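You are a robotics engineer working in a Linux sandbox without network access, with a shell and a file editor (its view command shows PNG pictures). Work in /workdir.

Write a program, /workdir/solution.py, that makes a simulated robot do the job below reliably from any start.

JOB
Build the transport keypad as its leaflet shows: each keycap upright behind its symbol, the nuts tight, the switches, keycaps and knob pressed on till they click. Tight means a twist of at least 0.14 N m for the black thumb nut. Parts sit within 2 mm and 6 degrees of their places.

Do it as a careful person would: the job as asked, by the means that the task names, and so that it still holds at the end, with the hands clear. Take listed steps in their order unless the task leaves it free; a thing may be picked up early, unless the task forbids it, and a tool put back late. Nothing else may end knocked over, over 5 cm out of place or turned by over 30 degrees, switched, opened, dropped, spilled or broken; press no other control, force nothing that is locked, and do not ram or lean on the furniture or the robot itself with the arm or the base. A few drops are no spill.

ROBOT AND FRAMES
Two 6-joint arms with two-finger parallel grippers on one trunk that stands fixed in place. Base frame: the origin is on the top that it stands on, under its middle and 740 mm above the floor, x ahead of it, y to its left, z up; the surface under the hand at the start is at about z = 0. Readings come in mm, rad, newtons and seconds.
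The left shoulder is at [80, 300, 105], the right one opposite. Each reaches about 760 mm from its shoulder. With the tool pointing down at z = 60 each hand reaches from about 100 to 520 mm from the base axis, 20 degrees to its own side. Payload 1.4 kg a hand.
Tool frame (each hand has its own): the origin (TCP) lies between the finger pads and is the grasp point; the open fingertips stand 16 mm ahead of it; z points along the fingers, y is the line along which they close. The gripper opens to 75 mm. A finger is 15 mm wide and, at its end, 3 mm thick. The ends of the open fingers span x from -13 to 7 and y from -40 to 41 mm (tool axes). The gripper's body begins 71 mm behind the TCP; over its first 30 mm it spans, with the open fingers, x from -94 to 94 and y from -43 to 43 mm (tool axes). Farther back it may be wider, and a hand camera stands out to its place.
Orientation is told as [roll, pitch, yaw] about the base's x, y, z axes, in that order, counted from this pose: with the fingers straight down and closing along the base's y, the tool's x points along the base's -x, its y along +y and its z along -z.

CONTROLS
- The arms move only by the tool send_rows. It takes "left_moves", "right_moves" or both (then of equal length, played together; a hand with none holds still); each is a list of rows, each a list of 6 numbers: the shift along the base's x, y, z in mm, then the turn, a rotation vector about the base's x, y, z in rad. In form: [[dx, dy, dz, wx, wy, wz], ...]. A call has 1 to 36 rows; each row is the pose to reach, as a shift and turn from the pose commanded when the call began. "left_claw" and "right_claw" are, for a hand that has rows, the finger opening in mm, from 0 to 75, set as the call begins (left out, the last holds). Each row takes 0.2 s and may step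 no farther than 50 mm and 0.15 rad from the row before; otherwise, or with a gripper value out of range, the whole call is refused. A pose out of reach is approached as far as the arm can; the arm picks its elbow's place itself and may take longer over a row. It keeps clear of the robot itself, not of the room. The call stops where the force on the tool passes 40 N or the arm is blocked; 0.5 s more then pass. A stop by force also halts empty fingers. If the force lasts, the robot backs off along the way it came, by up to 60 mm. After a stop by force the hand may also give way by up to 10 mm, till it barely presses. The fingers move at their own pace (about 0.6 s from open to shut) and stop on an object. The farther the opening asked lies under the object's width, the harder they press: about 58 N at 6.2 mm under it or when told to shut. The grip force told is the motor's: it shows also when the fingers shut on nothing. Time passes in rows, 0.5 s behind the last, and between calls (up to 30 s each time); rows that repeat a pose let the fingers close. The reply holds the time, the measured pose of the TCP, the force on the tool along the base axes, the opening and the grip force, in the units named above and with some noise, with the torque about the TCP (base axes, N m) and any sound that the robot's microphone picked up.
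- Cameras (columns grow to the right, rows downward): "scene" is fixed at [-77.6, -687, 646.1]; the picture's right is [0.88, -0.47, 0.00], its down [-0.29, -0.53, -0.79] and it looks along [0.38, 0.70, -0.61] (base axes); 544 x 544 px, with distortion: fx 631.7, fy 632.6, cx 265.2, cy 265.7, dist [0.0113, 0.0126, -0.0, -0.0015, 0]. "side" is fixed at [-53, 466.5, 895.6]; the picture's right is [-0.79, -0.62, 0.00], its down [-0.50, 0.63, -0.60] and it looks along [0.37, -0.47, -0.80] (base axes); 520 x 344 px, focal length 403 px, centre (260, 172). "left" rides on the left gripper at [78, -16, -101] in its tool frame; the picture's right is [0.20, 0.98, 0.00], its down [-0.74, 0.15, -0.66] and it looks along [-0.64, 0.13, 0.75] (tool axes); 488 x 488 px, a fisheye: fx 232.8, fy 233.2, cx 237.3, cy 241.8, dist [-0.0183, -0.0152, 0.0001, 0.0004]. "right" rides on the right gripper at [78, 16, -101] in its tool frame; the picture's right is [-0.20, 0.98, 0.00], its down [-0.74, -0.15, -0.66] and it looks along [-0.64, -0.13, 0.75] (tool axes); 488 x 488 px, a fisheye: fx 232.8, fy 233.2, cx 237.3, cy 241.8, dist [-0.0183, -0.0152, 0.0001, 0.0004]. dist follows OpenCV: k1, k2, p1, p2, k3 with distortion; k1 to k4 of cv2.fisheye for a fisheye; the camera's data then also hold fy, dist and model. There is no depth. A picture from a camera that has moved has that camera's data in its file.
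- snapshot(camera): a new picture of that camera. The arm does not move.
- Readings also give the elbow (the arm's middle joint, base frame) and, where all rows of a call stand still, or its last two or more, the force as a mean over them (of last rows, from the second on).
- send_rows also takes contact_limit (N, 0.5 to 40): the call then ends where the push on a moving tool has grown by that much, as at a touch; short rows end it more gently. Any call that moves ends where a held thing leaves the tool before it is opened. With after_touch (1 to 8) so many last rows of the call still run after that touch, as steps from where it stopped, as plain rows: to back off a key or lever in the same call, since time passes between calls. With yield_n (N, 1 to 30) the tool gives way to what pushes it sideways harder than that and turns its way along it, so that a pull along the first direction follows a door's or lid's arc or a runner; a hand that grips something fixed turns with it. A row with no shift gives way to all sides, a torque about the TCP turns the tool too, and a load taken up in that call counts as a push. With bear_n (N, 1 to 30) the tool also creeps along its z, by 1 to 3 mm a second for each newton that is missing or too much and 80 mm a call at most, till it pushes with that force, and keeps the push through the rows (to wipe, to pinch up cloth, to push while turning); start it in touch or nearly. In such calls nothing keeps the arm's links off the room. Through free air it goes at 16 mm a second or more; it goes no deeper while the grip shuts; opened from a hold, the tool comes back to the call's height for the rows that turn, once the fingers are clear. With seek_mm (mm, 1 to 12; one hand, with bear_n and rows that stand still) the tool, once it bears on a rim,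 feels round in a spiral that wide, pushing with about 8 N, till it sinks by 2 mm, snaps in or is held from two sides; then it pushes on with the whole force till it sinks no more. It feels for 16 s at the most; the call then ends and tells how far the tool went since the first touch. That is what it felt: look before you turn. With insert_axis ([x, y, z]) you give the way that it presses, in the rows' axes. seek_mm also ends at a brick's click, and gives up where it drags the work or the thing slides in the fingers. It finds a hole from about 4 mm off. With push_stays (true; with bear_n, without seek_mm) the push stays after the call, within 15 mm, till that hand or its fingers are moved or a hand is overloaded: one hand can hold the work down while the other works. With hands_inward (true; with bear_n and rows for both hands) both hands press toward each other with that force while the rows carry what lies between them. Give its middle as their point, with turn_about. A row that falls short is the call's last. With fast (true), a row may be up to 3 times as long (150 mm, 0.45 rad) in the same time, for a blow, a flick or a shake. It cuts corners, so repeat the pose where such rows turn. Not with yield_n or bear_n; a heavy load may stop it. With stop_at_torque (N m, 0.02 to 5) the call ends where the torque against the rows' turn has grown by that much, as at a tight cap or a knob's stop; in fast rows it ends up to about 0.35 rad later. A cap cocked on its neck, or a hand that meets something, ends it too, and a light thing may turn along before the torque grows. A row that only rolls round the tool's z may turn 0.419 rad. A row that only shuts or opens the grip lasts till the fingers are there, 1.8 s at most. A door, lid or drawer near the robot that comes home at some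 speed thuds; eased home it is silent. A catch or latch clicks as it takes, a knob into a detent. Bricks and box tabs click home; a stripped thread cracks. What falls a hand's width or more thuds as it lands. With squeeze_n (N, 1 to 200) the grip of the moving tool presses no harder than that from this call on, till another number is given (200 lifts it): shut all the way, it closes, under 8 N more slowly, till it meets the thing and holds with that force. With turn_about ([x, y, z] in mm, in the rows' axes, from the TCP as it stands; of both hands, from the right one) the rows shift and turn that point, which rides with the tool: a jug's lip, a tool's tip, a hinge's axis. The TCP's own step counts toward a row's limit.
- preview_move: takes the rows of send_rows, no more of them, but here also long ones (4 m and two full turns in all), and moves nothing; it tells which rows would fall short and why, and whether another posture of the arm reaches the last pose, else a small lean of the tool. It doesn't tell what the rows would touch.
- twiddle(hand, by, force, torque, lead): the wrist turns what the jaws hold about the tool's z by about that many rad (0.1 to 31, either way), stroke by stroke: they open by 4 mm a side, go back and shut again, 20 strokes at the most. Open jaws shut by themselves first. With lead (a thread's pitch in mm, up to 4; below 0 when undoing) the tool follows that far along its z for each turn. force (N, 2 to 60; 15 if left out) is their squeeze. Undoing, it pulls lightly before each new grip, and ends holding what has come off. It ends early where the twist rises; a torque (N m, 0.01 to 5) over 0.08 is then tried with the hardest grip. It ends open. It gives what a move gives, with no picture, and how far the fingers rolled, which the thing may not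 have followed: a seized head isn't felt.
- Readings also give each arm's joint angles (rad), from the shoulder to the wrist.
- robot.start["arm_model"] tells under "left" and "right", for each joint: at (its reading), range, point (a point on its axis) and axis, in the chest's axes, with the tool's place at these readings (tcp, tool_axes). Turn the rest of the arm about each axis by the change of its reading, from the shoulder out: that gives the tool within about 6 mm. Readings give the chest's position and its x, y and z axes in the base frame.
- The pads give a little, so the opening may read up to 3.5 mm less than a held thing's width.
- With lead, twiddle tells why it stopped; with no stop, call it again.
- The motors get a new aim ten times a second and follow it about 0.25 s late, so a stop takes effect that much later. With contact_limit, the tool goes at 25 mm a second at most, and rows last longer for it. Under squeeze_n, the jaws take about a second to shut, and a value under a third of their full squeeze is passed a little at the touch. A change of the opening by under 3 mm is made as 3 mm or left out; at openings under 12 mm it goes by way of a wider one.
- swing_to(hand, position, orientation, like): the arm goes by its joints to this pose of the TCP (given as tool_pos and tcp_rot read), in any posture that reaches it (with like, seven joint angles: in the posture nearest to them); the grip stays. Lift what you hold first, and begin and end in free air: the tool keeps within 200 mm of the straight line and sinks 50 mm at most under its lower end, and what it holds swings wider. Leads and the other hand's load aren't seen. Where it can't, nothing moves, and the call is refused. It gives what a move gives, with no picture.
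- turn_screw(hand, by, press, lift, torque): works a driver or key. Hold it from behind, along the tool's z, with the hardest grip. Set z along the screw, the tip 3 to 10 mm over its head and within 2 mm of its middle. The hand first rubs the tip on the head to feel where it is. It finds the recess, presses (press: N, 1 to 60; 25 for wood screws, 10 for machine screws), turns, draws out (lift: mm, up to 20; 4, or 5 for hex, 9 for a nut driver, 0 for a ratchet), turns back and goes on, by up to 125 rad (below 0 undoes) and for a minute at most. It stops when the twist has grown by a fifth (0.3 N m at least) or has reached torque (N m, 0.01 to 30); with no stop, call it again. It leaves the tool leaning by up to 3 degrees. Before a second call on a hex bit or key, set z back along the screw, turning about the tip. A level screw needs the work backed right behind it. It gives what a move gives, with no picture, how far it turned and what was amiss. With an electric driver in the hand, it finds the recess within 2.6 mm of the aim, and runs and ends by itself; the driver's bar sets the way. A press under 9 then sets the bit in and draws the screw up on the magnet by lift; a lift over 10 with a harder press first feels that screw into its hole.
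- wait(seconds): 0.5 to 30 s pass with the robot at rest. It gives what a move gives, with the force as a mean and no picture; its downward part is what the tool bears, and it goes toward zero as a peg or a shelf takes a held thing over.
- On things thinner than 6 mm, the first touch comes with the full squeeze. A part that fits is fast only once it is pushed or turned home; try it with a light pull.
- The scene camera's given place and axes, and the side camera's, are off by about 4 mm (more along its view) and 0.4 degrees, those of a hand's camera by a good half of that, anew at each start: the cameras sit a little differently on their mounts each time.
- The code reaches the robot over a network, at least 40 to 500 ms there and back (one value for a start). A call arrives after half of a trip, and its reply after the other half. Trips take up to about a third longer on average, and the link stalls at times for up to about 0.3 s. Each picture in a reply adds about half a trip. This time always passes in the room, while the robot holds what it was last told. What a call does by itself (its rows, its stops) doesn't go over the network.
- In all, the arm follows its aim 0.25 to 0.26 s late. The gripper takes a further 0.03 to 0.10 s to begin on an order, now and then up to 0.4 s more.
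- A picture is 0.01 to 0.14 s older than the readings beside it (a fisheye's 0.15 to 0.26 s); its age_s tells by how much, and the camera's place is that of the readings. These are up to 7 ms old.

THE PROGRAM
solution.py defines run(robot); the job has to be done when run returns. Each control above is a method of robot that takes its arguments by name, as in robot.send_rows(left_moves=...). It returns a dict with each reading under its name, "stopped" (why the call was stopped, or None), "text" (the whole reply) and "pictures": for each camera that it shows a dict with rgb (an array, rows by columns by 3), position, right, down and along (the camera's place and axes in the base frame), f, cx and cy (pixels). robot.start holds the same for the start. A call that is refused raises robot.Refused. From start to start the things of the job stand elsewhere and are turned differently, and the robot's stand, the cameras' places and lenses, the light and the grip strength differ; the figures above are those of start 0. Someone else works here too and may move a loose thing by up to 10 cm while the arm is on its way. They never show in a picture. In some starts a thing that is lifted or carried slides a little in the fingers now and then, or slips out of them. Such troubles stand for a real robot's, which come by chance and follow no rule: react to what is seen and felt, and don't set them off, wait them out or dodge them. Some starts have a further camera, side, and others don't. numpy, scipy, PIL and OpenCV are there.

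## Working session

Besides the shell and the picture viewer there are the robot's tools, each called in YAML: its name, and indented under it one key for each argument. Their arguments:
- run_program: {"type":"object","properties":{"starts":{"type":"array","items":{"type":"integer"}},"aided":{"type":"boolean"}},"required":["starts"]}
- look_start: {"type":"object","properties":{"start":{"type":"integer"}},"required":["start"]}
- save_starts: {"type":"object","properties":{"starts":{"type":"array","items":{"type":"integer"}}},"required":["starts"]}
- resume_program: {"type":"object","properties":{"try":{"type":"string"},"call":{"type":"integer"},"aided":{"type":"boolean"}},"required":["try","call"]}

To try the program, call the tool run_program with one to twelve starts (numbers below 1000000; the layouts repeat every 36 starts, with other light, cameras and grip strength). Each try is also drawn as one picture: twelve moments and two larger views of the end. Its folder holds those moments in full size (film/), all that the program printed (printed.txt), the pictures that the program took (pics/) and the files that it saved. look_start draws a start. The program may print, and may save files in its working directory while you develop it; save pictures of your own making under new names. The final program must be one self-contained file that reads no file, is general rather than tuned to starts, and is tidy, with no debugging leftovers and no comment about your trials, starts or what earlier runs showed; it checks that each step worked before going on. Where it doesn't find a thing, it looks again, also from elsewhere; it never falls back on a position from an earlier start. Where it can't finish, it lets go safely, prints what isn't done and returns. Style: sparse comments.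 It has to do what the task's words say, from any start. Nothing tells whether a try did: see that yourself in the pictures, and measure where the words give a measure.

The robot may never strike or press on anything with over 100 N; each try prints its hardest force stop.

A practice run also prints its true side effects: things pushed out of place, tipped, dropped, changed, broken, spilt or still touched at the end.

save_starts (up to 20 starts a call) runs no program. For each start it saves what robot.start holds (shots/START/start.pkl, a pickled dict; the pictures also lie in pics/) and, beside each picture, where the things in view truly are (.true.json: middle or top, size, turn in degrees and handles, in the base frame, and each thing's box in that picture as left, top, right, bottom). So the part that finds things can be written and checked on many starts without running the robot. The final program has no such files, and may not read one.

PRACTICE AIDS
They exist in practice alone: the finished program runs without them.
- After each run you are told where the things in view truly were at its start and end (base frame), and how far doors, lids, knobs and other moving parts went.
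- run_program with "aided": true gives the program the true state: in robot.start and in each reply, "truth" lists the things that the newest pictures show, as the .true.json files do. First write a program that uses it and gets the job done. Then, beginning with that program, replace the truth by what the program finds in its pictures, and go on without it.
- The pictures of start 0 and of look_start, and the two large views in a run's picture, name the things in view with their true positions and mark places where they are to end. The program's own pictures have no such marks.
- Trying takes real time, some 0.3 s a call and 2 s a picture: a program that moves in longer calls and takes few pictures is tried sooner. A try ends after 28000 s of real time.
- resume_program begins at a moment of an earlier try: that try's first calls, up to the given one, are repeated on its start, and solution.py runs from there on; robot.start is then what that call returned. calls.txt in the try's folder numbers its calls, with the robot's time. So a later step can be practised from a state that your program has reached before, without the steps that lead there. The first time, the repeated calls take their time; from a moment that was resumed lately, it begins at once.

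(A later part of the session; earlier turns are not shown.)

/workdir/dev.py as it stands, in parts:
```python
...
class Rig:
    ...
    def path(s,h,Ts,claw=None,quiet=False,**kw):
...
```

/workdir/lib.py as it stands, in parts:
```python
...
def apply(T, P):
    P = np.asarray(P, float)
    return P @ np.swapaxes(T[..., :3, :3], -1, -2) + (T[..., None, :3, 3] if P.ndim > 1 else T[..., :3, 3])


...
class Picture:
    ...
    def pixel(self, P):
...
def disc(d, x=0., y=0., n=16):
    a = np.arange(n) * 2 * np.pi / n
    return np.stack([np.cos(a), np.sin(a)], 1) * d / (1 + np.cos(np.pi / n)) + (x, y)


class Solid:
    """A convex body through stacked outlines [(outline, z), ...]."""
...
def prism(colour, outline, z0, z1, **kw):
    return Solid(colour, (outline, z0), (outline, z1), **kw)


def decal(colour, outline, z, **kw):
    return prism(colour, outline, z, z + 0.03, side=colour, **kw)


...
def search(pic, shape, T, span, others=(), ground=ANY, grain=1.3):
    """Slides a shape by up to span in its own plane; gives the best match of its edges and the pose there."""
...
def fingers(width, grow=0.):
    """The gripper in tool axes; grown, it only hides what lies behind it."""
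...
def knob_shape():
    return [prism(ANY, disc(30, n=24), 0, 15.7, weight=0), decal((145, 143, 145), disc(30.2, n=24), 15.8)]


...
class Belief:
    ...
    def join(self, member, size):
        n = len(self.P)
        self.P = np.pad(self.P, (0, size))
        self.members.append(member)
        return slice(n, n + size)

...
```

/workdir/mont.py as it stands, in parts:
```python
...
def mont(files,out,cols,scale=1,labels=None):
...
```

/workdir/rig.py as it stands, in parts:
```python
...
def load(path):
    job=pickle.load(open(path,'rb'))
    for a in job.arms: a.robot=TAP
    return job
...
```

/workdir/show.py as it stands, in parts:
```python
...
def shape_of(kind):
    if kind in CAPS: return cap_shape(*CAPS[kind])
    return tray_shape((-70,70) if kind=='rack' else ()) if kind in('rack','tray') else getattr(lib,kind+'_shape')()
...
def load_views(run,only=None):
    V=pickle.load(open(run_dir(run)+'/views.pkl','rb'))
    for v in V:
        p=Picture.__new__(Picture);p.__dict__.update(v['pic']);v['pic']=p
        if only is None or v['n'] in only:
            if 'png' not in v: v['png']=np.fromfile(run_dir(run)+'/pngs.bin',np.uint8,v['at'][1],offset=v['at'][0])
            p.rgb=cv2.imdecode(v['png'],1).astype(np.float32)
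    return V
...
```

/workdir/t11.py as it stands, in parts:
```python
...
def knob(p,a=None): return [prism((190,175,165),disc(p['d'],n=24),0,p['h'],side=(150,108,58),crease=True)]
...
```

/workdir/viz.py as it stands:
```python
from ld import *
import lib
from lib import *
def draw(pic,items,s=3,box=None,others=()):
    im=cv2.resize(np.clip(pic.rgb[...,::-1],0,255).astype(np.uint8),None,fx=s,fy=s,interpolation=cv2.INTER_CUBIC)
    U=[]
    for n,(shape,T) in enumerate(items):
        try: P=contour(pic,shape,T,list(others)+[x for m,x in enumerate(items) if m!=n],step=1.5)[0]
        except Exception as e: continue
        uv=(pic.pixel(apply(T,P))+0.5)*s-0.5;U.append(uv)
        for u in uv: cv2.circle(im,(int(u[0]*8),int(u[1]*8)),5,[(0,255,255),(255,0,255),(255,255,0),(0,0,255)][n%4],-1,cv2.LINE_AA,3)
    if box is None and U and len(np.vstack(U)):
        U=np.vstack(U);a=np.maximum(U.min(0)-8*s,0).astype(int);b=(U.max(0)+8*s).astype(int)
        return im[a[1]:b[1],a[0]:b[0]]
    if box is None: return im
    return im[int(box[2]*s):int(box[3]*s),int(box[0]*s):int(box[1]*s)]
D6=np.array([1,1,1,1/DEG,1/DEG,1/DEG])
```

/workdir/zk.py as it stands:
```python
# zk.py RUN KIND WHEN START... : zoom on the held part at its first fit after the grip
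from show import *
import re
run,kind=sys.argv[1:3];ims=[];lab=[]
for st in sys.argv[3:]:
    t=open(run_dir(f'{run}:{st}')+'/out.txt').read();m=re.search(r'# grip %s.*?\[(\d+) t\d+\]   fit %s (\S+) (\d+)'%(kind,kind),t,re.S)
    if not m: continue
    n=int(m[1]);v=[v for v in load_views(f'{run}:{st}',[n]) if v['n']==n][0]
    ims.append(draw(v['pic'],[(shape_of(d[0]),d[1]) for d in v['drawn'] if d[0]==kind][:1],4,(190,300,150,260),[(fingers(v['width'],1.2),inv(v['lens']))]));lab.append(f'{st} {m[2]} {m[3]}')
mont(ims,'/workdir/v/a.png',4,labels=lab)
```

View /workdir/v/a.png

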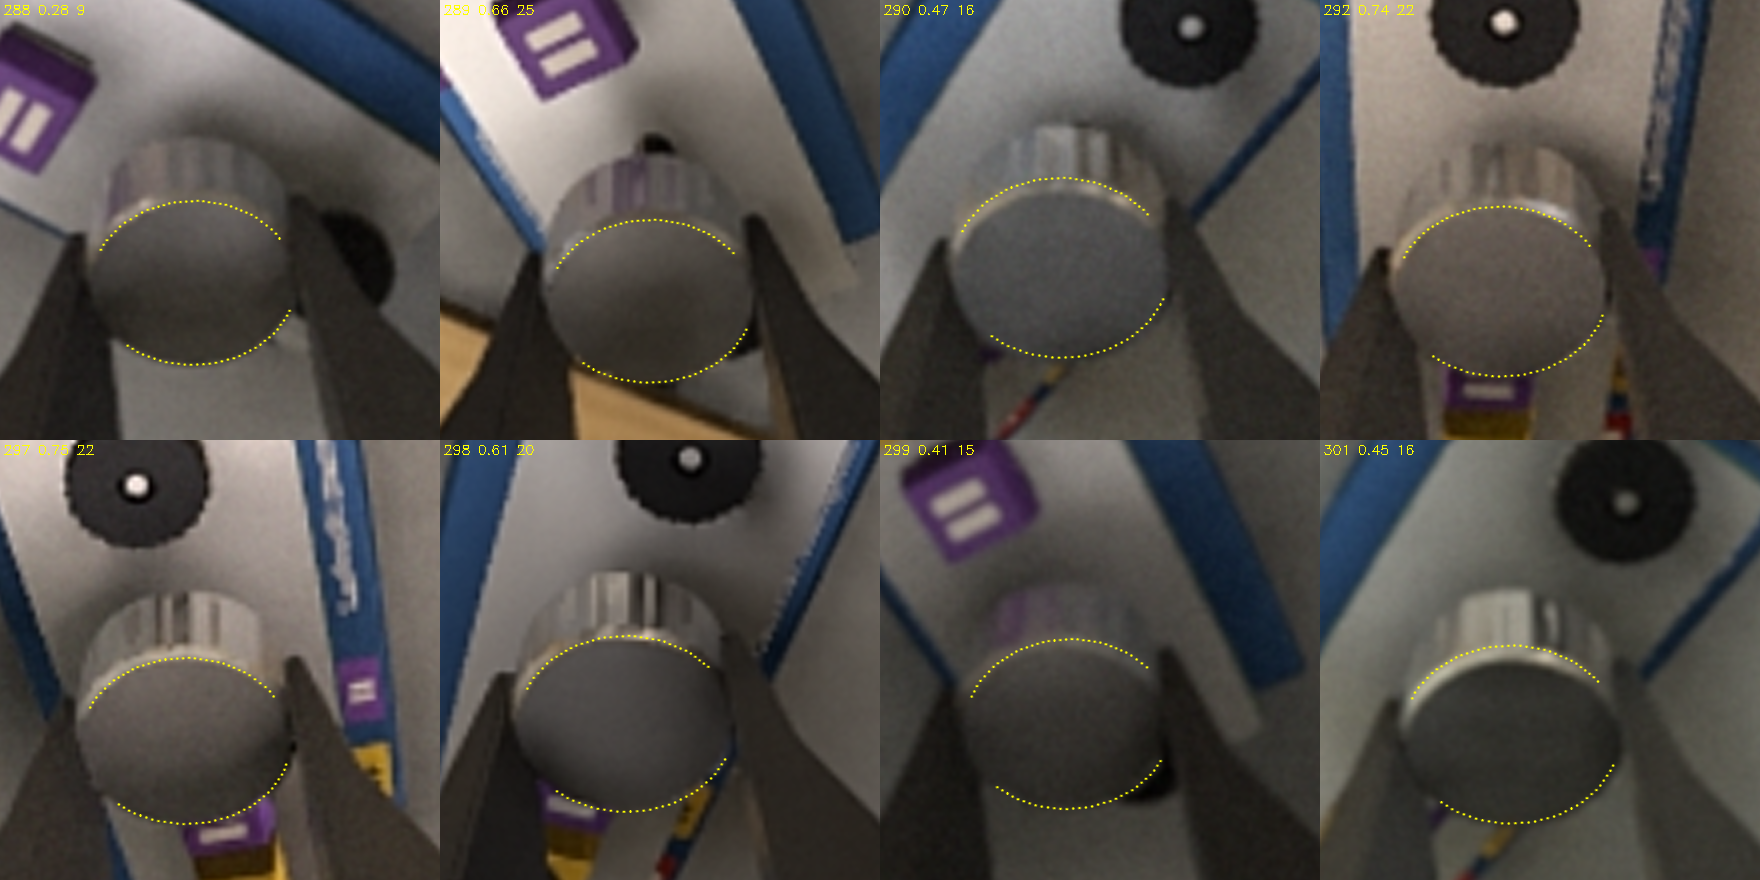

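```bash
cd /workdir; cat src/c_cam.py
```

```text
# ---------------------------------------------------------------- cameras and shapes

class Picture:
    def __init__(self, data):
        self.rgb = np.asarray(data['rgb'])[..., :3].astype(np.float32)
        self.f = np.array([data['f'], data.get('fy', data['f'])])
        self.c = np.array([data['cx'], data['cy']])
        self.model, self.k = data.get('model'), data.get('dist')
        u, _, vt = np.linalg.svd(np.array([data['right'], data['down'], data['along']]).T)
        self.T = se3(u @ vt, data['position'])

    def pixel(self, P):
        P = np.asarray(P, float)
        if self.model == 'fisheye':
            r = np.hypot(P[..., 0], P[..., 1]) + 1e-9
            t = np.arctan2(r, P[..., 2])
            return P[..., :2] * (t * self.bulge(t) / r)[..., None] * self.f + self.c
        m = P[..., :2] / np.maximum(P[..., 2:], 1e-3)
        if self.model:
            k1, k2, p1, p2, k3 = self.k
            x, y = m[..., 0], m[..., 1]
            s = np.minimum(x * x + y * y, 2)
            g = 1 + s * (k1 + s * (k2 + s * k3))
            m = np.stack([x * g + 2 * p1 * x * y + p2 * (s + 2 * x * x),
                          y * g + p1 * (s + 2 * y * y) + 2 * p2 * x * y], -1)
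        return m * self.f + self.c

    def bulge(self, t):
        s, k = np.minimum(t * t, 2.5), self.k
        return 1 + s * (k[0] + s * (k[1] + s * (k[2] + s * k[3])))

    def ray(self, uv):
        m = (np.asarray(uv, float) - self.c) / self.f
        if self.model != 'fisheye':
            v = np.concatenate([m, np.ones_like(m[..., :1])], -1)
            for _ in range(3):
                v[..., :2] += (uv - self.pixel(v)) / self.f
            return unit(v)
        t = d = norm(m) + 1e-9
        for _ in range(6):
            t = d / self.bulge(t)
        return np.concatenate([m * (np.sin(t) / d)[..., None], np.cos(t)[..., None]], -1)

    def inside(self, uv, margin=3):
        h, w = self.rgb.shape[:2]
        ok = (uv > margin).all(-1) & (uv < np.array([w, h]) - 1 - margin).all(-1)
        if self.model == 'fisheye':
            ok &= norm(uv - self.c) < RIM - margin
        return ok

    @cached_property
    def gradient(self):
        soft = cv2.GaussianBlur(self.rgb, (0, 0), 0.7)
        level = cv2.GaussianBlur(self.rgb, (0, 0), 4) + 30
        return [cv2.Sobel(soft, -1, 1 - a, a, scale=1 / 8) / level for a in (0, 1)]

    def sample(self, uv, image=None):
        uv = np.ascontiguousarray(uv, np.float32)
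        return cv2.remap(self.rgb if image is None else image, uv[..., 0], uv[..., 1], cv2.INTER_LINEAR)


RIM = 244
ANY = (np.nan,) * 3
HIDDEN = (-1., -1., -1.)


def rect(w, d, x=0., y=0., cut=0.):
    a, b = w / 2, d / 2
    if not cut:
        return np.array([(a, -b), (a, b), (-a, b), (-a, -b)]) + (x, y)
    return np.array([(a - cut, -b), (a, cut - b), (a, b - cut), (a - cut, b),
                     (cut - a, b), (-a, b - cut), (-a, cut - b), (cut - a, -b)]) + (x, y)


def disc(d, x=0., y=0., n=16):
    a = np.arange(n) * 2 * np.pi / n
    return np.stack([np.cos(a), np.sin(a)], 1) * d / (1 + np.cos(np.pi / n)) + (x, y)


class Solid:
    """A convex body through stacked outlines [(outline, z), ...]."""

    def __init__(self, colour, *rings, side=None, crease=False, weight=1.):
        V = np.array([np.c_[o, np.broadcast_to(z, len(o))] for o, z in rings], float)
        m, n = V.shape[:2]
        nxt, i = np.roll(V, -1, 1), np.arange(n)
        N = unit(np.cross(nxt[:-1] + nxt[1:] - V[:-1] - V[1:], V[1:] + nxt[1:] - V[:-1] - nxt[:-1])).reshape(-1, 3)
        self.N = np.vstack([N, (0, 0, -1), (0, 0, 1)])
        self.d = (self.N @ V.reshape(-1, 3).T).max(1)
        band = [np.full(n, len(N))] + [k * n + i for k in range(m - 1)] + [np.full(n, len(N) + 1)]
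        self.A = np.vstack([V.reshape(-1, 3), V[:-1].reshape(-1, 3)])
        self.B = np.vstack([nxt.reshape(-1, 3), V[1:].reshape(-1, 3)])
        self.F = np.vstack([np.c_[band[k], band[k + 1]] for k in range(m)]
                           + [np.c_[np.roll(b, 1), b] for b in band[1:-1]])
        self.crease = crease & (self.F[:, 1] == len(N) + 1)
        up = np.clip(self.N[:, 2:], 0, 1)
        self.colours = np.array(colour) * (1 if colour is HIDDEN else 0.5 + 0.5 * up) * np.ones_like(up)
        if side is not None:
            self.colours[:-1] = side
        self.centre = V.reshape(-1, 3).mean(0)
        self.radius = norm(V - self.centre).max() + 1e-3
        self.weight = weight


def prism(colour, outline, z0, z1, **kw):
    return Solid(colour, (outline, z0), (outline, z1), **kw)


def decal(colour, outline, z, **kw):
    return prism(colour, outline, z, z + 0.03, side=colour, **kw)


def cast(scene, rays, ground=ANY):
    """Distance, colour and scene index of what each camera ray meets first."""
    far = np.full(len(rays), np.inf)
    colour = np.tile(np.array(ground, float), (len(rays), 1))
    owner = np.full(len(rays), -1)
    for index, (shape, T) in enumerate(scene):
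        eye, D = inv(T)[:3, 3], rays @ T[:3, :3]
        for s in shape:
            c = s.centre - eye
            k = np.nonzero(c @ c - np.maximum(D @ c, 0) ** 2 < s.radius ** 2)[0]
            if not len(k):
                continue
            slope = D[k] @ s.N.T
            t = (s.d - s.N @ eye) / np.where(abs(slope) < 1e-9, 1e-9, slope)
            enter = np.where(slope <= -1e-9, t, -np.inf)
            face, t0 = enter.argmax(1), enter.max(1)
            hit = (t0 <= np.where(slope > -1e-9, t, np.inf).min(1)) & (t0 > 0) & (t0 < far[k])
            k = k[hit]
            far[k], colour[k], owner[k] = t0[hit], s.colours[face[hit]], index
    return far, colour, owner


def contour(pic, shape, T, others=(), ground=ANY, step=2.5):
    """Visible edge points of a shape: place, picture normal, expected colour step, weight."""
    eye = inv(T)[:3, 3]
    A, B, W, ids = [], [], [], []
    for n, s in enumerate(shape):
        front = (s.N @ eye > s.d)[s.F]
        k = np.nonzero((front[:, 0] != front[:, 1]) | (s.crease & front[:, 1]))[0] if s.weight else []
        A.append(s.A[k]), B.append(s.B[k]), W.append(np.full(len(k), s.weight)), ids.append(np.c_[[n] * len(k), k])
    A, B, W, ids = np.vstack(A), np.vstack(B), np.concatenate(W), np.vstack(ids)
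    length = np.minimum(norm(pic.pixel(apply(T, A)) - pic.pixel(apply(T, B))), 500)
    count = np.where(length > 0.7, np.maximum(np.round(length / step), 1), 0).astype(int)
    e = np.repeat(np.arange(len(A)), count)
    t = (np.arange(len(e)) - np.repeat(np.cumsum(count) - count, count) + 0.5) / count[e]
    P = A[e] + (B - A)[e] * t[:, None]
    Pc = apply(T, P)
    uv = pic.pixel(Pc)
    along = unit(pic.pixel(apply(T, P + 0.1 * unit(B - A)[e])) - uv)
    normal = along[:, ::-1] * (1, -1)
    k = np.nonzero(pic.inside(uv) & (Pc[:, 2] > 0))[0]
    rays = np.vstack([unit(Pc[k]), pic.ray(uv[k] + 0.8 * normal[k]), pic.ray(uv[k] - 0.8 * normal[k])])
    far, colour, _ = cast([(shape, T), *others], rays, ground)
    colour = colour.reshape(3, -1, 3)
    jump = np.log((colour[1] + 20) / (colour[2] + 20))
    seen = (far[:len(k)] > norm(Pc[k]) - 0.5) & ~(colour[1:, :, 0] < 0).any(0) & ~(norm(jump) < 0.15)
    jump = unit(jump - 0.5 * jump.mean(1, keepdims=True))
    k = k[seen]
    weight = (W * np.minimum(length / np.maximum(count, 1) / step, 1))[e]
    pic.ids = np.c_[ids[e], t][k]
    return P[k], normal[k], jump[seen], weight[k]


def find_edges(pic, uv, normal, jump, reach):
    """Offset along each normal to the best matching edge, and that edge's strength."""
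    s = np.arange(-reach - 1.5, reach + 1.51, 0.5)
    line = uv[:, None] + normal[:, None] * s[:, None]
    along = (normal[:, ::-1] * (1, -1))[:, None]
    profile = (pic.sample(line) + pic.sample(line + 0.8 * along) + pic.sample(line - 0.8 * along)) / 3
    profile /= profile.mean(1, keepdims=True) + 30
    g = profile[:, 4:] - profile[:, :-4] + 0.6 * (profile[:, 3:-1] - profile[:, 1:-3])
    s = s[2:-2]
    g = np.where(np.isnan(jump[:, :1]), norm(g), np.einsum('nsc,nc->ns', g, jump))
    peak = (g[:, 1:-1] >= g[:, :-2]) & (g[:, 1:-1] > g[:, 2:]) & pic.inside(line[:, 3:-3], 2)
    merit = np.where(peak, np.sqrt(np.clip(g[:, 1:-1], 0, 1)) * np.exp(-0.7 * (s[1:-1] / reach) ** 2), 0)
    j, i = merit.argmax(1) + 1, np.arange(len(uv))
    a, b, c = g[i, j - 1], g[i, j], g[i, j + 1]
    offset = s[j] + 0.25 * np.clip((a - c) / np.minimum(a - 2 * b + c, -1e-6), -1, 1)
    return offset, np.where(merit.max(1) > 0, b, 0)


def search(pic, shape, T, span, others=(), ground=ANY, grain=1.3):
    """Slides a shape by up to span in its own plane; gives the best match of its edges and the pose there."""
    P, normal, jump, w = contour(pic, shape, T, others, ground)
    if len(P) < 10:
        return 0., T
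    k = slice(None, None, len(P) // 120 + 1)
    P, normal, jump, w = P[k], normal[k], jump[k], w[k]
    uv = pic.pixel(apply(T, P))
    slope = np.stack([pic.pixel(apply(T, P + a)) - uv for a in np.eye(3)[:2]])
    steps = np.minimum(np.ceil(span * np.median(norm(slope), 1) / grain), 25).astype(int)
    grid = np.stack(np.meshgrid(*[np.linspace(-span, span, 2 * n + 1) for n in steps]), -1).reshape(-1, 2)
    U = uv + np.tensordot(grid, slope, 1)
    g = sum(pic.sample(U, pic.gradient[a]) * normal[:, a, None].astype(np.float32) for a in (0, 1))
    match, unknown = np.einsum('mnc,nc->mn', g, jump.astype(np.float32)), np.isnan(jump[:, 0])
    match[:, unknown] = 0.7 * norm(g[:, unknown])
    score = np.tanh(match / 0.05) @ w / w.sum() * (1 - 0.08 * (norm(grid) / span) ** 2)
    return score.max(), T @ at(*grid[score.argmax()])


class Fit:
    """Pose T of a shape in a camera's frame, pulled onto the picture's edges.

    slack is the prior spread of the pose about its first guess, in the shape's axes, as six sigmas or a covariance."""

    def __init__(self, pic, shape, T, slack, others=(), ground=ANY, reach=(6, 3, 2), start=None):
        prior = np.linalg.inv(covariance(slack))
        self.T, self.score, self.count = T if start is None else start, 0., 0.
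        for r in reach:
            P, normal, jump, w = contour(pic, shape, self.T, others, ground)
            if len(P) < 6:
                self.score = self.count = 0.
                return
            uv = pic.pixel(apply(self.T, P))
            offset, strength = find_edges(pic, uv, normal, jump, r)
            goal = (uv * normal).sum(1) + offset
            trust = w * np.clip((strength - 0.06) / 0.25, 0, 1)
            for scale in np.geomspace(r, max(r / 4, 0.5), 4):
                Pc = apply(self.T, P)
                uv = pic.pixel(Pc)
                miss = goal - (uv * normal).sum(1)
                G = np.stack([((pic.pixel(Pc + 0.01 * a) - uv) * normal).sum(1) / 0.01 for a in self.T[:3, :3].T], 1)
                J = np.c_[G, np.cross(P, G)]
                k = trust / (1 + (miss / scale) ** 2) ** 2 / 0.6 ** 2
                self.info = J.T @ (J * k[:, None])
                move = np.linalg.solve(self.info + prior, J.T @ (k * miss) - prior @ untwist(inv(T) @ self.T))
                self.T = self.T @ twist(move)
        self.pull = (self.info + prior) @ untwist(inv(T) @ self.T)
        self.count = (trust * np.exp(-0.5 * (miss / 0.8) ** 2)).sum()
        self.score = self.count / w.sum()
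        self.detail = P, normal, goal, trust, miss, pic.ids
```

```bash
cd /workdir; cat > t28.py <<'E'
from show import *
import re
np.set_printoptions(precision=2,suppress=True,linewidth=200)
if not os.path.exists('/tmp/knob.pkl'):
    D=[]
    for d in sorted(glob.glob('runs/021_*')):
        st=d.split('start')[1];t=open(d+'/out.txt').read();ns=sorted({int(n) for n in re.findall(r'\[(\d+) t\d+\]   fit knob',t)})
        g=re.search(r'\[(\d+) t\d+\] # grip knob',t);g=int(g[1]) if g else 1e9
        if st=='288': ns=[n for n in ns if n<=773]
        for v in load_views(f'21:{st}',ns):
            if v['n'] in ns and any(k=='knob' for k,T in v['all']):
                T=[x[1] for x in v['drawn'] if x[0]=='knob'][0 if v['held'] else -1]
                ph='far' if v['n']<60 else 'near' if v['n']<g else 'held' if v['held'] else 'seat'
                v['pic'].rgb=v['pic'].rgb.astype(np.uint8)
                D.append((st,v['n'],ph,v['pic'],T,[(fingers(v['width'],1.2),inv(v['lens']))]+[(shape_of(k),Z) for k,Z in v['all'] if k!='knob']))
    pickle.dump(D,open('/tmp/knob.pkl','wb'))
D=pickle.load(open('/tmp/knob.pkl','rb'))
for d in D: d[3].rgb=d[3].rgb.astype(np.float32)
c=lambda d:disc(d,n=24)
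M={'old':knob_shape(),
 'any+side':[prism(ANY,c(30),0,15.7,crease=True)],
 'dark':[prism(ANY,c(30),0,15.7,weight=0),decal((95,93,95),c(30.2),15.8)],
 'dark+side':[prism(ANY,c(30),0,15.7,weight=.5),decal((95,93,95),c(30.2),15.8)],
 'cham':[Solid(ANY,(c(30.4),0),(c(30.4),15.2),(c(28.6),16.2))],
 'cham+top':[Solid(ANY,(c(30.4),0),(c(30.4),15.2),(c(28.6),16.2),crease=True)],
 'cham+dark':[Solid((95,93,95),(c(30.4),0),(c(30.4),15.2),(c(28.6),16.2),side=(150,145,140),crease=True)],
 'cham+dark2':[Solid((95,93,95),(c(30.4),0),(c(30.4),15.2),(c(28.6),16.2),side=ANY,crease=True)],
}
if __name__=='__main__':
  for name,sh in M.items():
    R={}
    for st,n,ph,pic,T,others in D:
        f=Fit(pic,sh,T,(1.5,1.5,.3,.01,.01,.01),others,TABLE,(3,2,2))
        off=max(Fit(pic,sh,T@at(*o),(1.5,1.5,.3,.01,.01,.01),others,TABLE,(3,2,2)).score for o in((8,0),(-8,0),(0,8),(0,-8)))
        R.setdefault(ph,[]).append((f.score,f.count,off,*(f.T-T)[:3,3]))
    print(name.ljust(10),*['%s %.2f/%.2f n%.0f off%.2f d%.1f,%.1f sd%.1f |'%(ph,np.min(r,0)[0],np.mean(r,0)[0],np.mean(r,0)[1],np.max(r,0)[2],*np.mean(r,0)[3:5],np.std(r,0)[3:5].max()) for ph,r in R.items()])
E
sed -i '1i import os' t28.py; python t28.py
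```

```text
old        far 0.56/0.76 n30 off0.18 d0.0,-0.0 sd0.0 | near 0.39/0.54 n27 off0.34 d0.0,-0.0 sd0.1 | held 0.30/0.59 n21 off0.56 d0.2,-0.0 sd0.4 | seat 0.53/0.80 n17 off0.91 d0.0,-0.0 sd0.2 |
any+side   far 0.48/0.60 n40 off0.29 d0.0,0.0 sd0.1 | near 0.41/0.55 n44 off0.39 d-0.3,-0.1 sd0.4 | held 0.44/0.51 n32 off0.34 d0.0,0.1 sd0.3 | seat 0.41/0.58 n43 off0.41 d0.0,-0.1 sd0.4 |
dark       far 0.32/0.50 n20 off0.19 d-0.2,-0.1 sd0.3 | near 0.34/0.69 n35 off0.34 d-0.8,0.5 sd0.5 | held 0.57/0.67 n27 off0.45 d0.2,0.1 sd0.4 | seat 0.28/0.43 n21 off0.45 d0.1,-0.0 sd0.4 |
dark+side  far 0.24/0.41 n26 off0.21 d-0.3,-0.2 sd0.3 | near 0.24/0.61 n48 off0.25 d-0.8,0.5 sd0.5 | held 0.50/0.57 n34 off0.28 d0.2,0.2 sd0.4 | seat 0.26/0.40 n30 off0.35 d0.3,-0.2 sd0.7 |
cham       far 0.44/0.53 n25 off0.37 d0.3,-0.3 sd0.7 | near 0.40/0.54 n30 off0.40 d-0.6,0.4 sd0.5 | held 0.35/0.47 n20 off0.48 d0.0,-0.2 sd0.7 | seat 0.36/0.55 n30 off0.48 d0.1,-0.1 sd0.5 |
cham+top   far 0.43/0.54 n44 off0.28 d0.3,-0.4 sd0.6 | near 0.44/0.56 n59 off0.31 d-0.7,0.7 sd0.5 | held 0.45/0.53 n44 off0.40 d-0.2,-0.0 sd0.6 | seat 0.33/0.51 n51 off0.41 d0.2,-0.1 sd0.6 |
cham+dark  far 0.06/0.23 n19 off0.17 d-0.1,0.4 sd0.5 | near 0.17/0.42 n45 off0.23 d-0.7,0.9 sd0.4 | held 0.29/0.50 n30 off0.28 d-0.0,0.2 sd0.5 | seat 0.12/0.28 n18 off0.38 d0.3,0.2 sd1.1 |
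cham+dark2 far 0.29/0.43 n35 off0.25 d0.2,-0.7 sd0.7 | near 0.40/0.53 n56 off0.29 d-0.7,0.6 sd0.6 | held 0.42/0.48 n40 off0.39 d-0.1,-0.2 sd0.7 | seat 0.30/0.44 n45 off0.44 d0.2,-0.5 sd0.4 |
```

```bash
cd /workdir; cat > t29.py <<'E'
from t28 import *
ims=[];lab=[]
for ph,k in (('far',4),('near',8),('seat',4)):
    L=[d for d in D if d[2]==ph];L=L[::max(len(L)//k,1)][:k]
    for st,n,ph,pic,T,others in L:
        u,v=pic.pixel(apply(T,(0,0,8))).astype(int);u=np.clip(u,45,440);v=np.clip(v,45,440)
        ims.append(draw(pic,[([prism(ANY,c(30),0,15.7,crease=True)],T)],4,(u-45,u+45,v-45,v+45),others));lab.append(f'{st} {ph}')
mont(ims,'/workdir/v/a.png',4,labels=lab)
E
python t29.py
```

```text
(no output)
```

View /workdir/v/a.png

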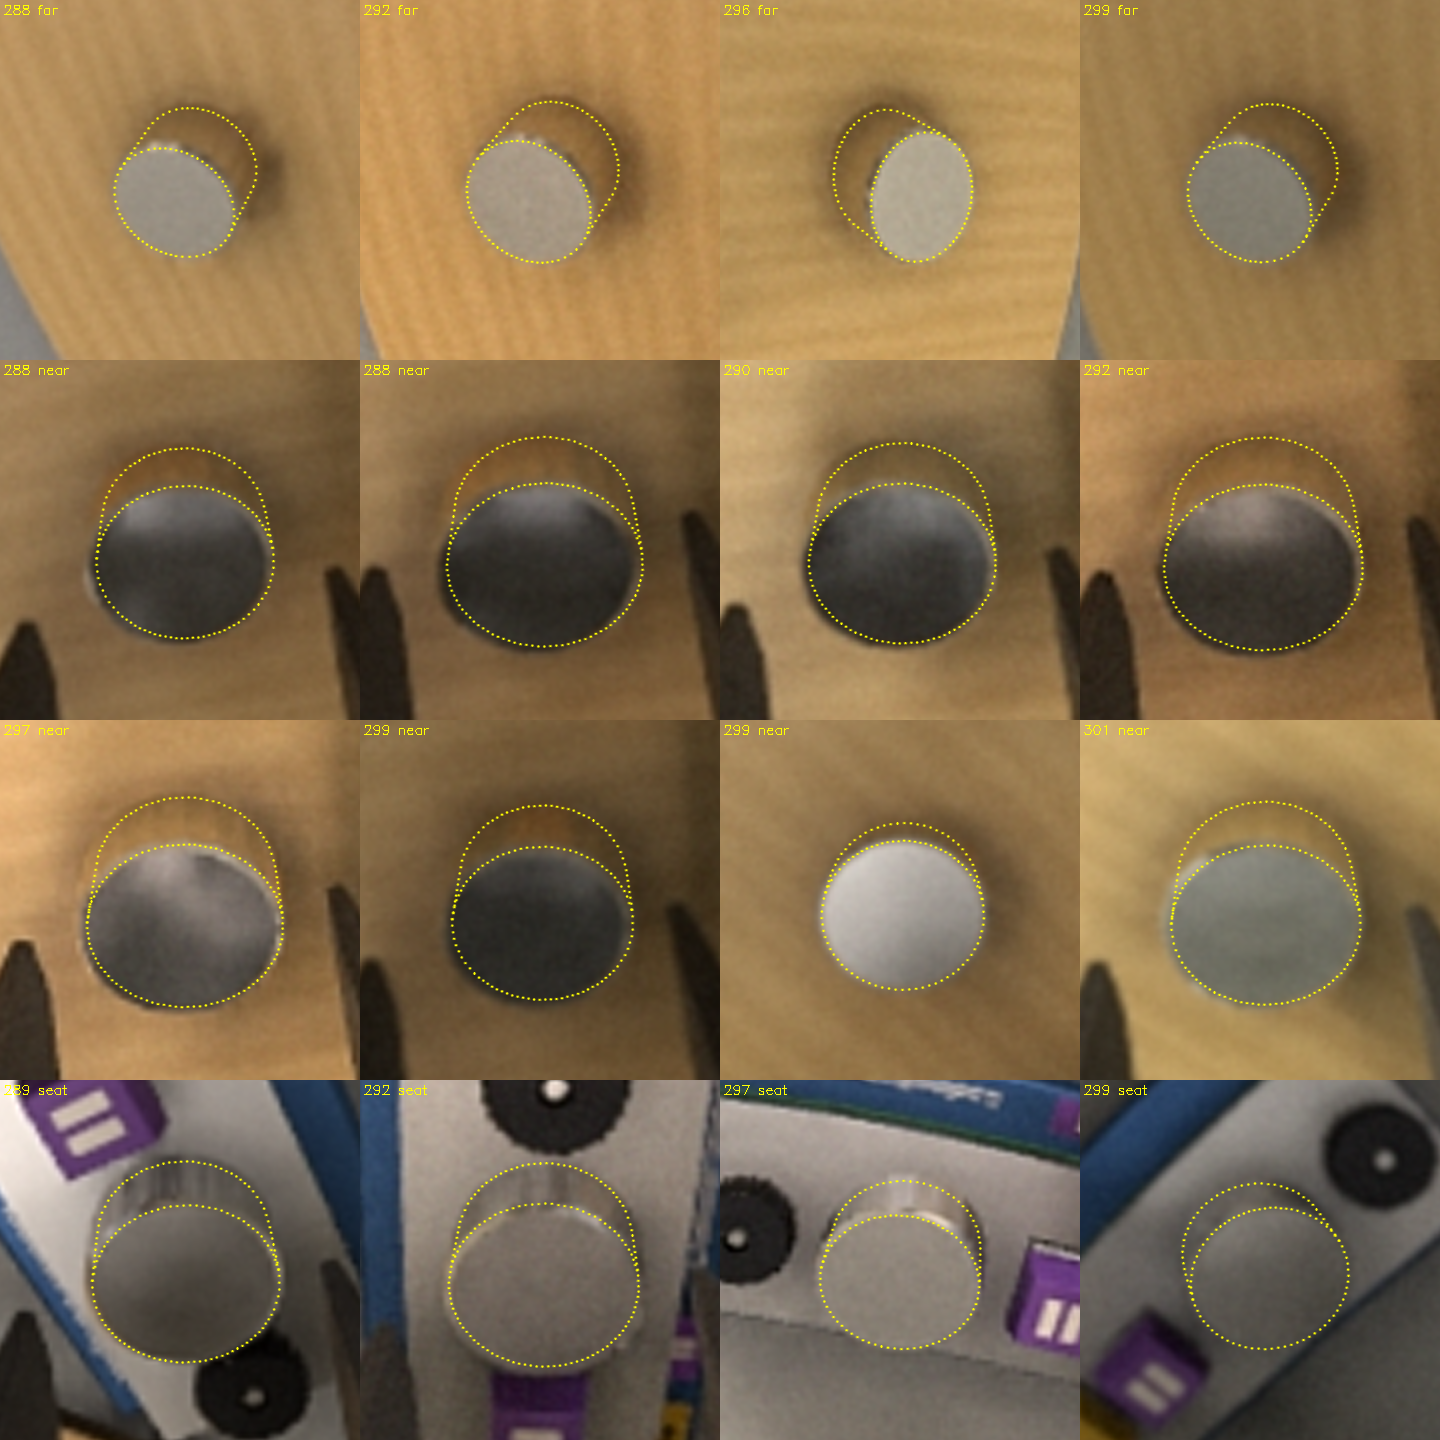

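```bash
cd /workdir; grep -h 'unlike knob' runs/021*/out.txt | awk '{printf "%s ",$6}'; echo; cat > t29.py <<'E'
from t28 import *
M={'old':knob_shape()}
for d in (30,30.6,31.2):
  for z in (15.8,):
    M[f'top{d}']=[prism(ANY,c(30),0,z-.1,weight=0),decal(ANY,c(d),z)]
    M[f'top{d}+.3']=[prism(ANY,c(30),0,z-.1,weight=.3),decal(ANY,c(d),z)]
for name,sh in M.items():
    R={}
    for st,n,ph,pic,T,others in D:
        f=Fit(pic,sh,T,(1.5,1.5,.3,.01,.01,.01),others,TABLE,(3,2,2))
        off=max(Fit(pic,sh,T@at(*o),(1.5,1.5,.3,.01,.01,.01),others,TABLE,(3,2,2)).score for o in((8,0),(-8,0),(0,8),(0,-8)))
        R.setdefault(ph,[]).append((f.score,f.count,off,*(f.T-T)[:3,3]))
    print(name.ljust(10),*['%s %.2f/%.2f n%.0f off%.2f d%.1f,%.1f sd%.1f |'%(ph,np.min(r,0)[0],np.mean(r,0)[0],np.mean(r,0)[1],np.max(r,0)[2],*np.mean(r,0)[3:5],np.std(r,0)[3:5].max()) for ph,r in R.items()])
E
python t29.py
```

```text
[0.12] [0.27] [0.32] [0.13] [0.13] [0.1] [0.28] [0.13] [0.27] [0.11] [0.14] [0.11] [0.13] [0.1] [0.14] [0.13] [0.13] [0.11] [0.15] [0.28] [0.24] [0.25] [0.13] [0.14] [0.11] [0.25] [0.12] [0.28] 
old        far 0.56/0.76 n30 off0.18 d0.0,-0.0 sd0.0 | near 0.39/0.54 n27 off0.34 d0.0,-0.0 sd0.1 | held 0.30/0.59 n21 off0.56 d0.2,-0.0 sd0.4 | seat 0.53/0.80 n17 off0.91 d0.0,-0.0 sd0.2 |
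top30      far 0.64/0.83 n33 off0.20 d0.0,0.0 sd0.1 | near 0.52/0.78 n39 off0.46 d-0.6,0.4 sd0.6 | held 0.60/0.72 n28 off0.54 d0.2,0.2 sd0.4 | seat 0.35/0.71 n34 off0.50 d0.1,0.2 sd0.4 |
top30+.3   far 0.59/0.75 n40 off0.29 d0.0,0.0 sd0.1 | near 0.48/0.73 n48 off0.39 d-0.6,0.5 sd0.6 | held 0.56/0.65 n34 off0.41 d0.2,0.2 sd0.5 | seat 0.35/0.65 n42 off0.43 d0.1,0.2 sd0.4 |
top30.6    far 0.69/0.84 n34 off0.25 d0.0,-0.1 sd0.1 | near 0.63/0.78 n39 off0.44 d-0.5,0.3 sd0.4 | held 0.60/0.73 n29 off0.51 d0.0,0.1 sd0.2 | seat 0.45/0.71 n34 off0.48 d0.1,0.2 sd0.4 |
top30.6+.3 far 0.63/0.75 n40 off0.24 d0.0,-0.0 sd0.1 | near 0.58/0.71 n47 off0.38 d-0.5,0.3 sd0.5 | held 0.54/0.65 n34 off0.38 d0.1,0.2 sd0.2 | seat 0.40/0.66 n42 off0.41 d0.1,0.2 sd0.4 |
top31.2    far 0.67/0.76 n31 off0.22 d-0.1,-0.1 sd0.2 | near 0.69/0.77 n40 off0.42 d-0.4,0.2 sd0.3 | held 0.59/0.69 n27 off0.48 d0.0,0.1 sd0.4 | seat 0.53/0.69 n34 off0.43 d-0.0,0.2 sd0.4 |
top31.2+.3 far 0.62/0.69 n38 off0.23 d-0.1,-0.1 sd0.2 | near 0.60/0.69 n46 off0.36 d-0.4,0.2 sd0.3 | held 0.53/0.61 n32 off0.33 d-0.0,0.1 sd0.4 | seat 0.47/0.63 n41 off0.38 d0.0,0.2 sd0.4 |
```

```bash
cd /workdir; f=runs/021_start293/out.txt; sed -n '/^\[47 /,/^\[53 /p;/^\[118 /,/^\[126 /p;/^\[710 /,/^\[722 /p' $f | grep -v 'route\|unlike\|fit base\|fit tray\|fit rack' | cut -c1-175 | head -60; python - <<'E'
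import re,glob
# in-hand fits: first fit after each grip
for d in sorted(glob.glob('runs/021*')):
    t=open(d+'/out.txt').read();o=[]
    for m in re.finditer(r'# grip (\w+).*?   fit \1 (\S+) (\d+) s(\d+) \[(.*?)\]',t,re.S):
        if int(m[4])>14 or float(m[2])<.45: o.append('%s %s s%s %s'%(m[1],m[2],m[4],' '.join('%.1f'%float(x) for x in m[5].split())))
    print(d[-3:],'; '.join(o))
E
```

```text
[47 t118] l 1  [338.2  37.1  46.6] y8.3 t1.0 F [-3.1  2.  -7.4] Tz 0.04 w 35.50 52.10
[48 t118] l 1  [339.6  36.9  48.2] y8.2 t0.8 F [ 4.  -1.7 -7. ] Tz -0.04 w 35.50 52.30
[49 t119] l 1  [339.9  37.1  51.4] y8.2 t0.4 F [ 1.4 -1.  -6. ] Tz 0.01 w 35.50 51.90
[49 t119] == set_down left [ 160.  -30.    0.   -0.   -0. -120.] cpu48
[50 t122] l 33  [256.1  79.6  74.4] y-6.4 t0.9 F [ 0.1  0.6 -1. ] Tz 0.05 w 0.00 39.00 stopped in row 10 (left hand): the held thing left the tool; the commanded pose is now t
[50 t122] !! the base slipped out; trying again
[51 t122] l 1  [256.5  79.   87.3] y-6.3 t0.9 F [ 0.3 -0.1 -0.2] Tz -0.02 w 0.00 39.00
[51 t122] == find base cpu48
[52 t126] l 14 {'claw': 75.0} [260.6  55.8  86.2] y-82.0 t0.3 F [-0.8  1.3 -0.3] Tz 0.01 w 74.60 0.10
[118 t223] l 1  [379.6 393.3  29.7] y-90.2 t0.2 F [0.8 1.2 0.4] Tz -0.01 w 63.00 0.00
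[119 t224] l 1  [380.6 393.3  31.4] y-90.6 t0.1 F [4.6 0.3 0.1] Tz 0.00 w 63.00 0.10
[120 t226] l 6 {'n': 30, 'claw': 0.0} [380.3 392.6  31.7] y-90.6 t0.2 F [1.4 0.1 0. ] Tz 0.01 w 49.60 30.30
[120 t226] # grip plate -0.40 [-0.26  0.49  0.2   0.04 -0.23  0.09]
[121 t228] l 5  [380.  393.6  52.9] y-90.7 t0.3 F [ 1.1  0.3 -1.7] Tz 0.03 w 49.60 30.60
[122 t231] l 36  [383.1 387.1  87.9] y-90.7 t0.6 F [-3.1  0.1 -1.6] Tz -0.03 w 9.30 0.00 stopped in row 5 (left hand): the held thing left the tool; the commanded pose is now 
[122 t231] !! the plate slipped out; trying again
[123 t232] l 1  [382.9 386.4  99.8] y-90.9 t0.3 F [-0.6 -0.6 -1.4] Tz 0.01 w 0.00 39.80
[123 t232] == find plate cpu64
[124 t235] l 11 {'claw': 75.0} [403.5 371.7  87.3] y-36.6 t0.4 F [-2.9  0.1 -0.7] Tz -0.01 w 74.90 0.10
[125 t235]   fit plate 0.95 444 s0 [-1.61  0.19  0.43  0.07 -0.   -0.4 ] sd [10.09 10.13  0.41] 0.19s
[125 t235]   fit switch 0.86 61 s3 [ 0.91 -0.27  2.05  0.    1.7   0.12] sd [0.31 0.34 0.31] 0.03s
[125 t235]   fit switch 0.80 46 s1 [ 0.38  0.17  0.45  0.05  1.05 -0.  ] sd [0.34 0.31 0.32] 0.03s
[125 t235]   fit switch 0.79 48 s0 [ 0.13 -0.   -0.05 -0.1   0.92  0.08] sd [0.27 0.28 0.27] 0.03s
[125 t235] == fit_on plate cpu67
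[125 t235] == pick left plate ((0), (12)) cpu67
[126 t241] l 11 {'claw': 64.0} [381.1 391.3  52.9] y-90.7 t0.3 F [ 1.3 -0.1  0.3] Tz 0.02 w 64.00 0.00
[710 t1147] r 1  [ 298.1 -272.5   26.3] y-68.7 t0.1 F [-0.4 -0.6  0.4] Tz 0.00 w 31.00 0.00
[711 t1148] r 1  [ 297.8 -272.5   26.8] y-68.8 t0.0 F [ 2.  -1.6  0. ] Tz 0.03 w 31.00 0.10
[712 t1150] r 6 {'n': 30, 'claw': 0.0} [ 298.1 -272.4   27.4] y-68.9 t0.2 F [ 0.7 -0.4 -0. ] Tz 0.01 w 17.00 29.70
[712 t1150] # grip white 0.10 [-0.12  0.41 -0.38  0.15  0.08 -0.08]
[713 t1155] r 25  [234.  -77.6  89.2] y23.6 t0.4 F [-0.4  0.  -0.4] Tz 0.00 w 0.00 0.00 stopped in row 17 (right hand): the held thing left the tool; the commanded pose is now
[713 t1155] !! the white slipped out; trying again
[714 t1155] r 1  [233.9 -77.8 100.8] y23.6 t0.6 F [ 0.4 -0.3 -0.3] Tz 0.02 w 0.00 0.00
[714 t1155] == find white cpu107
[715 t1157] r 3 {'claw': 75.0} [255.7 -72.5  85.3] y18.1 t0.3 F [-0.8 -0.8 -0. ] Tz 0.01 w 74.90 0.10
[716 t1157]   fit board 0.64 74 s1 [ 0.01  0.6  -0.12  0.01  0.    0.03] sd [0.59 0.47 0.51] 0.03s
[716 t1157]   fit plate 0.88 212 s5 [ 1.22  0.01  0.11 -0.08 -0.05  0.15] sd [0.52 0.2  0.46] 0.03s
[716 t1157]   fit grey 0.91 64 s3 [-0.13 -0.66  2.81  0.23  0.44 -0.38] sd [0.31 0.28 0.24] 0.02s
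[716 t1157] # spot 255 -72 switch -0.09
[716 t1157] # spot 201 -62 switch -0.33
[716 t1157] # spot 177 -234 knob -0.05
[717 t1160] r 7 {'claw': 75.0} [323.3 -59.2  88.5] y41.9 t0.3 F [-2.1 -1.8 -1.5] Tz 0.02 w 74.90 0.10
[718 t1160]   fit grey 0.85 70 s4 [ 0.01  0.06  4.57  0.38  0.38 -0.24] sd [0.31 0.27 0.4 ] 0.01s
[718 t1160]   fit blue 0.96 63 s2 [-0.31 -0.42  1.69  0.31  0.18  0.07] sd [0.2  0.22 0.31] 0.01s
[718 t1160] # spot 255 -73 grey -0.08
[718 t1160] # spot 207 -63 grey -0.32
[718 t1160] # spot 383 -73 grey -0.28
[718 t1160] # spot 343 -65 knob -0.14
[719 t1163] r 11 {'claw': 75.0} [172.1 -55.   86.4] y96.8 t0.5 F [0.9 2.4 0.2] Tz -0.06 w 74.90 0.00
[720 t1163]   fit board 0.61 60 s0 [-0.26 -0.01 -0.03 -0.01  0.01 -0.14] sd [0.58 0.48 0.46] 0.05s
[720 t1163]   fit plate 0.90 208 s0 [-0.    0.05 -0.07 -0.03 -0.12 -0.05] sd [0.37 0.2  0.42] 0.03s
[720 t1163]   fit grey 0.86 66 s2 [ 0.61 -1.68  4.07  0.7   0.57 -0.51] sd [0.3  0.28 0.46] 0.01s
[720 t1163] # spot 254 -75 white -0.09
[720 t1163]   fit white 0.36 19 s0 [-0.41  0.07  0.8  -0.17 -0.19  0.16] sd [10.06 10.06  0.35] 0.02s
[720 t1163]   fit white 0.36 19 s0 [-0.41  0.07  0.81 -0.17 -0.19  0.2 ] sd [10.26 10.26  0.35] 0.02s
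[720 t1163]   fit white 0.36 19 s0 [-0.42  0.07  0.82 -0.17 -0.19  0.18] sd [12.86 12.85  0.35] 0.02s
[720 t1163] # spot 200 -67 red -0.41
[720 t1163] # spot 222 -55 knob -0.06
[720 t1163] # spot 186 -189 grey -0.25
[720 t1163] # spot 52 -25 nut -0.09
288 switch 0.42 s19 -0.8 5.3 5.8 -3.7 0.2 -0.1; white 0.30 s20 1.0 3.3 8.3 1.4 0.2 -0.2; knob 0.28 s1 0.0 -0.3 0.3 0.8 0.0 0.0
289 switch 0.50 s31 -1.2 7.4 8.6 -4.0 0.4 -0.7; switch 0.50 s16 0.8 -4.8 5.1 2.5 -0.1 -0.7; switch 0.42 s20 1.0 -5.8 7.0 3.6 -0.2 -0.3; switch 0.53 s23 1.1 -6.4 7.5 3.2 -0.1 -0.6; switch 0.40 s0 -0.2 1.4 2.0 -0.2 0.5 -0.2; switch 0.43 s0 0.3 -1.0 2.0 -0.5 -0.2 0.1
290 switch 0.54 s18 -6.0 -0.9 7.0 -0.3 -2.8 -0.8; switch 0.49 s19 -5.9 -0.9 6.6 -0.3 -3.0 -0.8
292 switch 0.43 s17 1.0 -6.0 7.1 2.8 -1.0 -0.3; switch 0.46 s16 0.9 -5.3 5.8 2.9 -0.4 -0.8
293 switch 0.35 s16 0.3 -0.6 4.2 -1.7 0.0 -0.2; switch 0.47 s26 0.8 -6.6 7.0 3.7 -0.4 -0.9; white 0.36 s0 -0.4 0.1 0.8 -0.2 -0.2 0.2
296 switch 0.48 s26 -7.1 -1.1 7.9 0.0 -3.6 -0.4
297 switch 0.38 s15 0.6 -4.3 4.5 3.4 -0.2 -0.6; switch 0.42 s0 0.1 -0.7 1.0 -0.1 0.7 -0.7; switch 0.32 s0 0.3 0.0 -0.2 0.1 0.2 -0.0; switch 0.41 s17 0.7 -5.0 5.4 3.6 -0.2 -0.0; switch 0.39 s18 0.8 -5.3 5.8 3.7 -0.0 -0.1; switch 0.44 s0 -0.7 -0.1 1.1 -0.0 -0.0 -0.0
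298 switch 0.38 s17 -5.2 -0.7 6.0 -0.3 -3.6 -0.5; switch 0.43 s0 -0.1 1.1 1.3 -0.3 0.4 -0.3; switch 0.44 s13 0.7 -4.7 5.3 2.6 -0.4 -0.6
299 switch 0.39 s20 -0.8 5.7 6.1 -3.7 0.4 0.1; white 0.30 s10 0.5 3.6 3.1 -1.4 -0.3 -0.2; knob 0.41 s9 0.7 1.3 2.7 -0.5 1.6 -0.1
301 switch 0.39 s21 -0.8 5.7 6.2 -3.9 0.4 -0.2; switch 0.39 s17 -4.9 -0.6 5.1 -0.3 -3.6 -0.4; white 0.28 s22 -5.0 0.7 4.2 0.4 -3.4 -0.4
302 switch 0.38 s6 0.3 -2.6 2.6 2.6 -0.3 -0.2; switch 0.39 s12 -0.7 4.9 5.6 -2.8 -0.1 -0.4; switch 0.44 s0 0.1 -0.6 1.4 -0.3 -0.2 -0.1; switch 0.39 s0 0.2 -1.0 2.0 -0.6 -0.0 -0.2
314 switch 0.39 s19 -0.7 5.1 5.5 -3.6 0.4 -0.2; switch 0.40 s18 -5.2 -0.7 5.8 -0.0 -3.5 -0.6; switch 0.40 s17 0.6 -4.9 5.4 3.8 -0.5 -0.3; switch 0.47 s25 6.4 0.9 7.4 0.0 4.5 -0.3
```

```bash
cd /workdir; sed -i 's/(190,300,150,260)/(205,285,150,230)/; s/\[:1\],4,/[:1],5,/' zk.py; python zk.py 21 switch 288 289 290 292 296 297 298 314; cp v/a.png v/b.png; python zk.py 21 white 288 299 301 314; python - <<'E'
from show import *
a=cv2.imread('v/b.png');b=cv2.imread('v/a.png');ims=[]
for n in (716,718,720):
    v=[v for v in load_views('21:293',[n]) if v['n']==n][0];T=inv(v['C'])@at(256,-74,0,-41*DEG);u,w=v['pic'].pixel(apply(T,(0,0,5))).astype(int)
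    ims.append(draw(v['pic'],[(shape_of('white'),d[1]) for d in v['drawn'] if d[0]=='white'][:1],5,(u-40,u+40,w-40,w+40),[])[:,:,::-1])
ims.append(ims[0]*0)
cv2.imwrite('v/a.png',np.vstack([a,b,np.hstack(ims)]))
E
f=runs/021_start296/out.txt; grep '==\|!!\|# ' $f | grep -v 'route\|spot\|unlike' | sed -n '/== pick.*switch/,$p' | cut -c1-110 | head -34
```

```text
[389 t783] == pick left switch ((3), (0)) cpu73
[403 t805] # grip switch 0.00 [ 0.69  0.11  0.58  0.11 -0.02  0.1 ]
[414 t820] # lowered switch -0.99 [ 0.45 -0.39] [0. 0.] False
[416 t824] # in switch 0 [-0.85  0.04  1.13 -0.29  0.1  -0.06]
[420 t828] # seated switch True [ 0.07  0.05 -0.42 -0.05 -0.    0.35]
[420 t828] == fit_on switch cpu75
[420 t828] == pick left switch ((3), (0)) cpu75
[426 t840] # grip switch -0.10 [ 0.21  0.12  0.61 -0.   -0.04 -0.25]
[439 t855] # lowered switch 3.26 [-0.47  0.7 ] [0. 0.] False
[450 t866] # lowered switch 3.59 [0.32 0.52] [0.3 0. ] False
[459 t875] # lowered switch 0.19 [ 0.41 -1.  ] [ 0.  -0.3] False
[461 t879] # in switch 2 [ 0.54 -0.22  0.98 -0.08  0.09  0.02]
[465 t884] # seated switch True [ 0.05  0.04 -0.42 -0.04 -0.    0.24]
[465 t884] == fit_on switch cpu77
[465 t884] == pick left switch ((0), (0)) cpu77
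[472 t898] # grip switch -0.10 [-0.24  0.23  0.43  0.2   0.08  0.06]
[481 t909] # lowered switch 6.73 [ 0.28 -0.67] [0. 0.] False
[492 t920] # lowered switch 2.20 [-0.3   1.08] [-0.3  0. ] False
[507 t938] # lowered switch 4.86 [0.34 0.66] [-0.3  0. ] False
[520 t951] # lowered switch 8.17 [ 0.15 -0.61] [-0.3  0. ] False
[531 t962] # lowered switch 3.38 [-0.47  0.21] [-0.6  0. ] False
[542 t973] # lowered switch 4.02 [1.02 0.73] [0.9 0. ] False
[555 t986] # lowered switch 8.01 [0.29 0.13] [ 1.2 -0.3] False
[566 t997] # lowered switch 7.45 [-0.59  0.46] [-0.9 -0.6] False
[574 t1004] # lowered switch 6.39 [-0.63 -0.02] [-0.9 -0.6] False
[575 t1005] !! the switch does not go on; trying again
[576 t1006] == set_down left [213.67 114.89   7.99  -0.    -0.     4.18] cpu80
[593 t1026] == fit_on switch cpu81
[593 t1026] == pick left switch ((0), (0)) cpu81
[606 t1042] # grip switch -13.10 [-0.35  0.23 -0.17 -0.02 -0.02  0.11]
[607 t1044] !! the switch is not held right; trying again
[608 t1045] == fit_on switch cpu82
[608 t1045] == pick left switch ((0), (0)) cpu82
[621 t1061] # grip switch -13.10 [-0.31  0.23 -0.64 -0.19 -0.08 -0.39]
```

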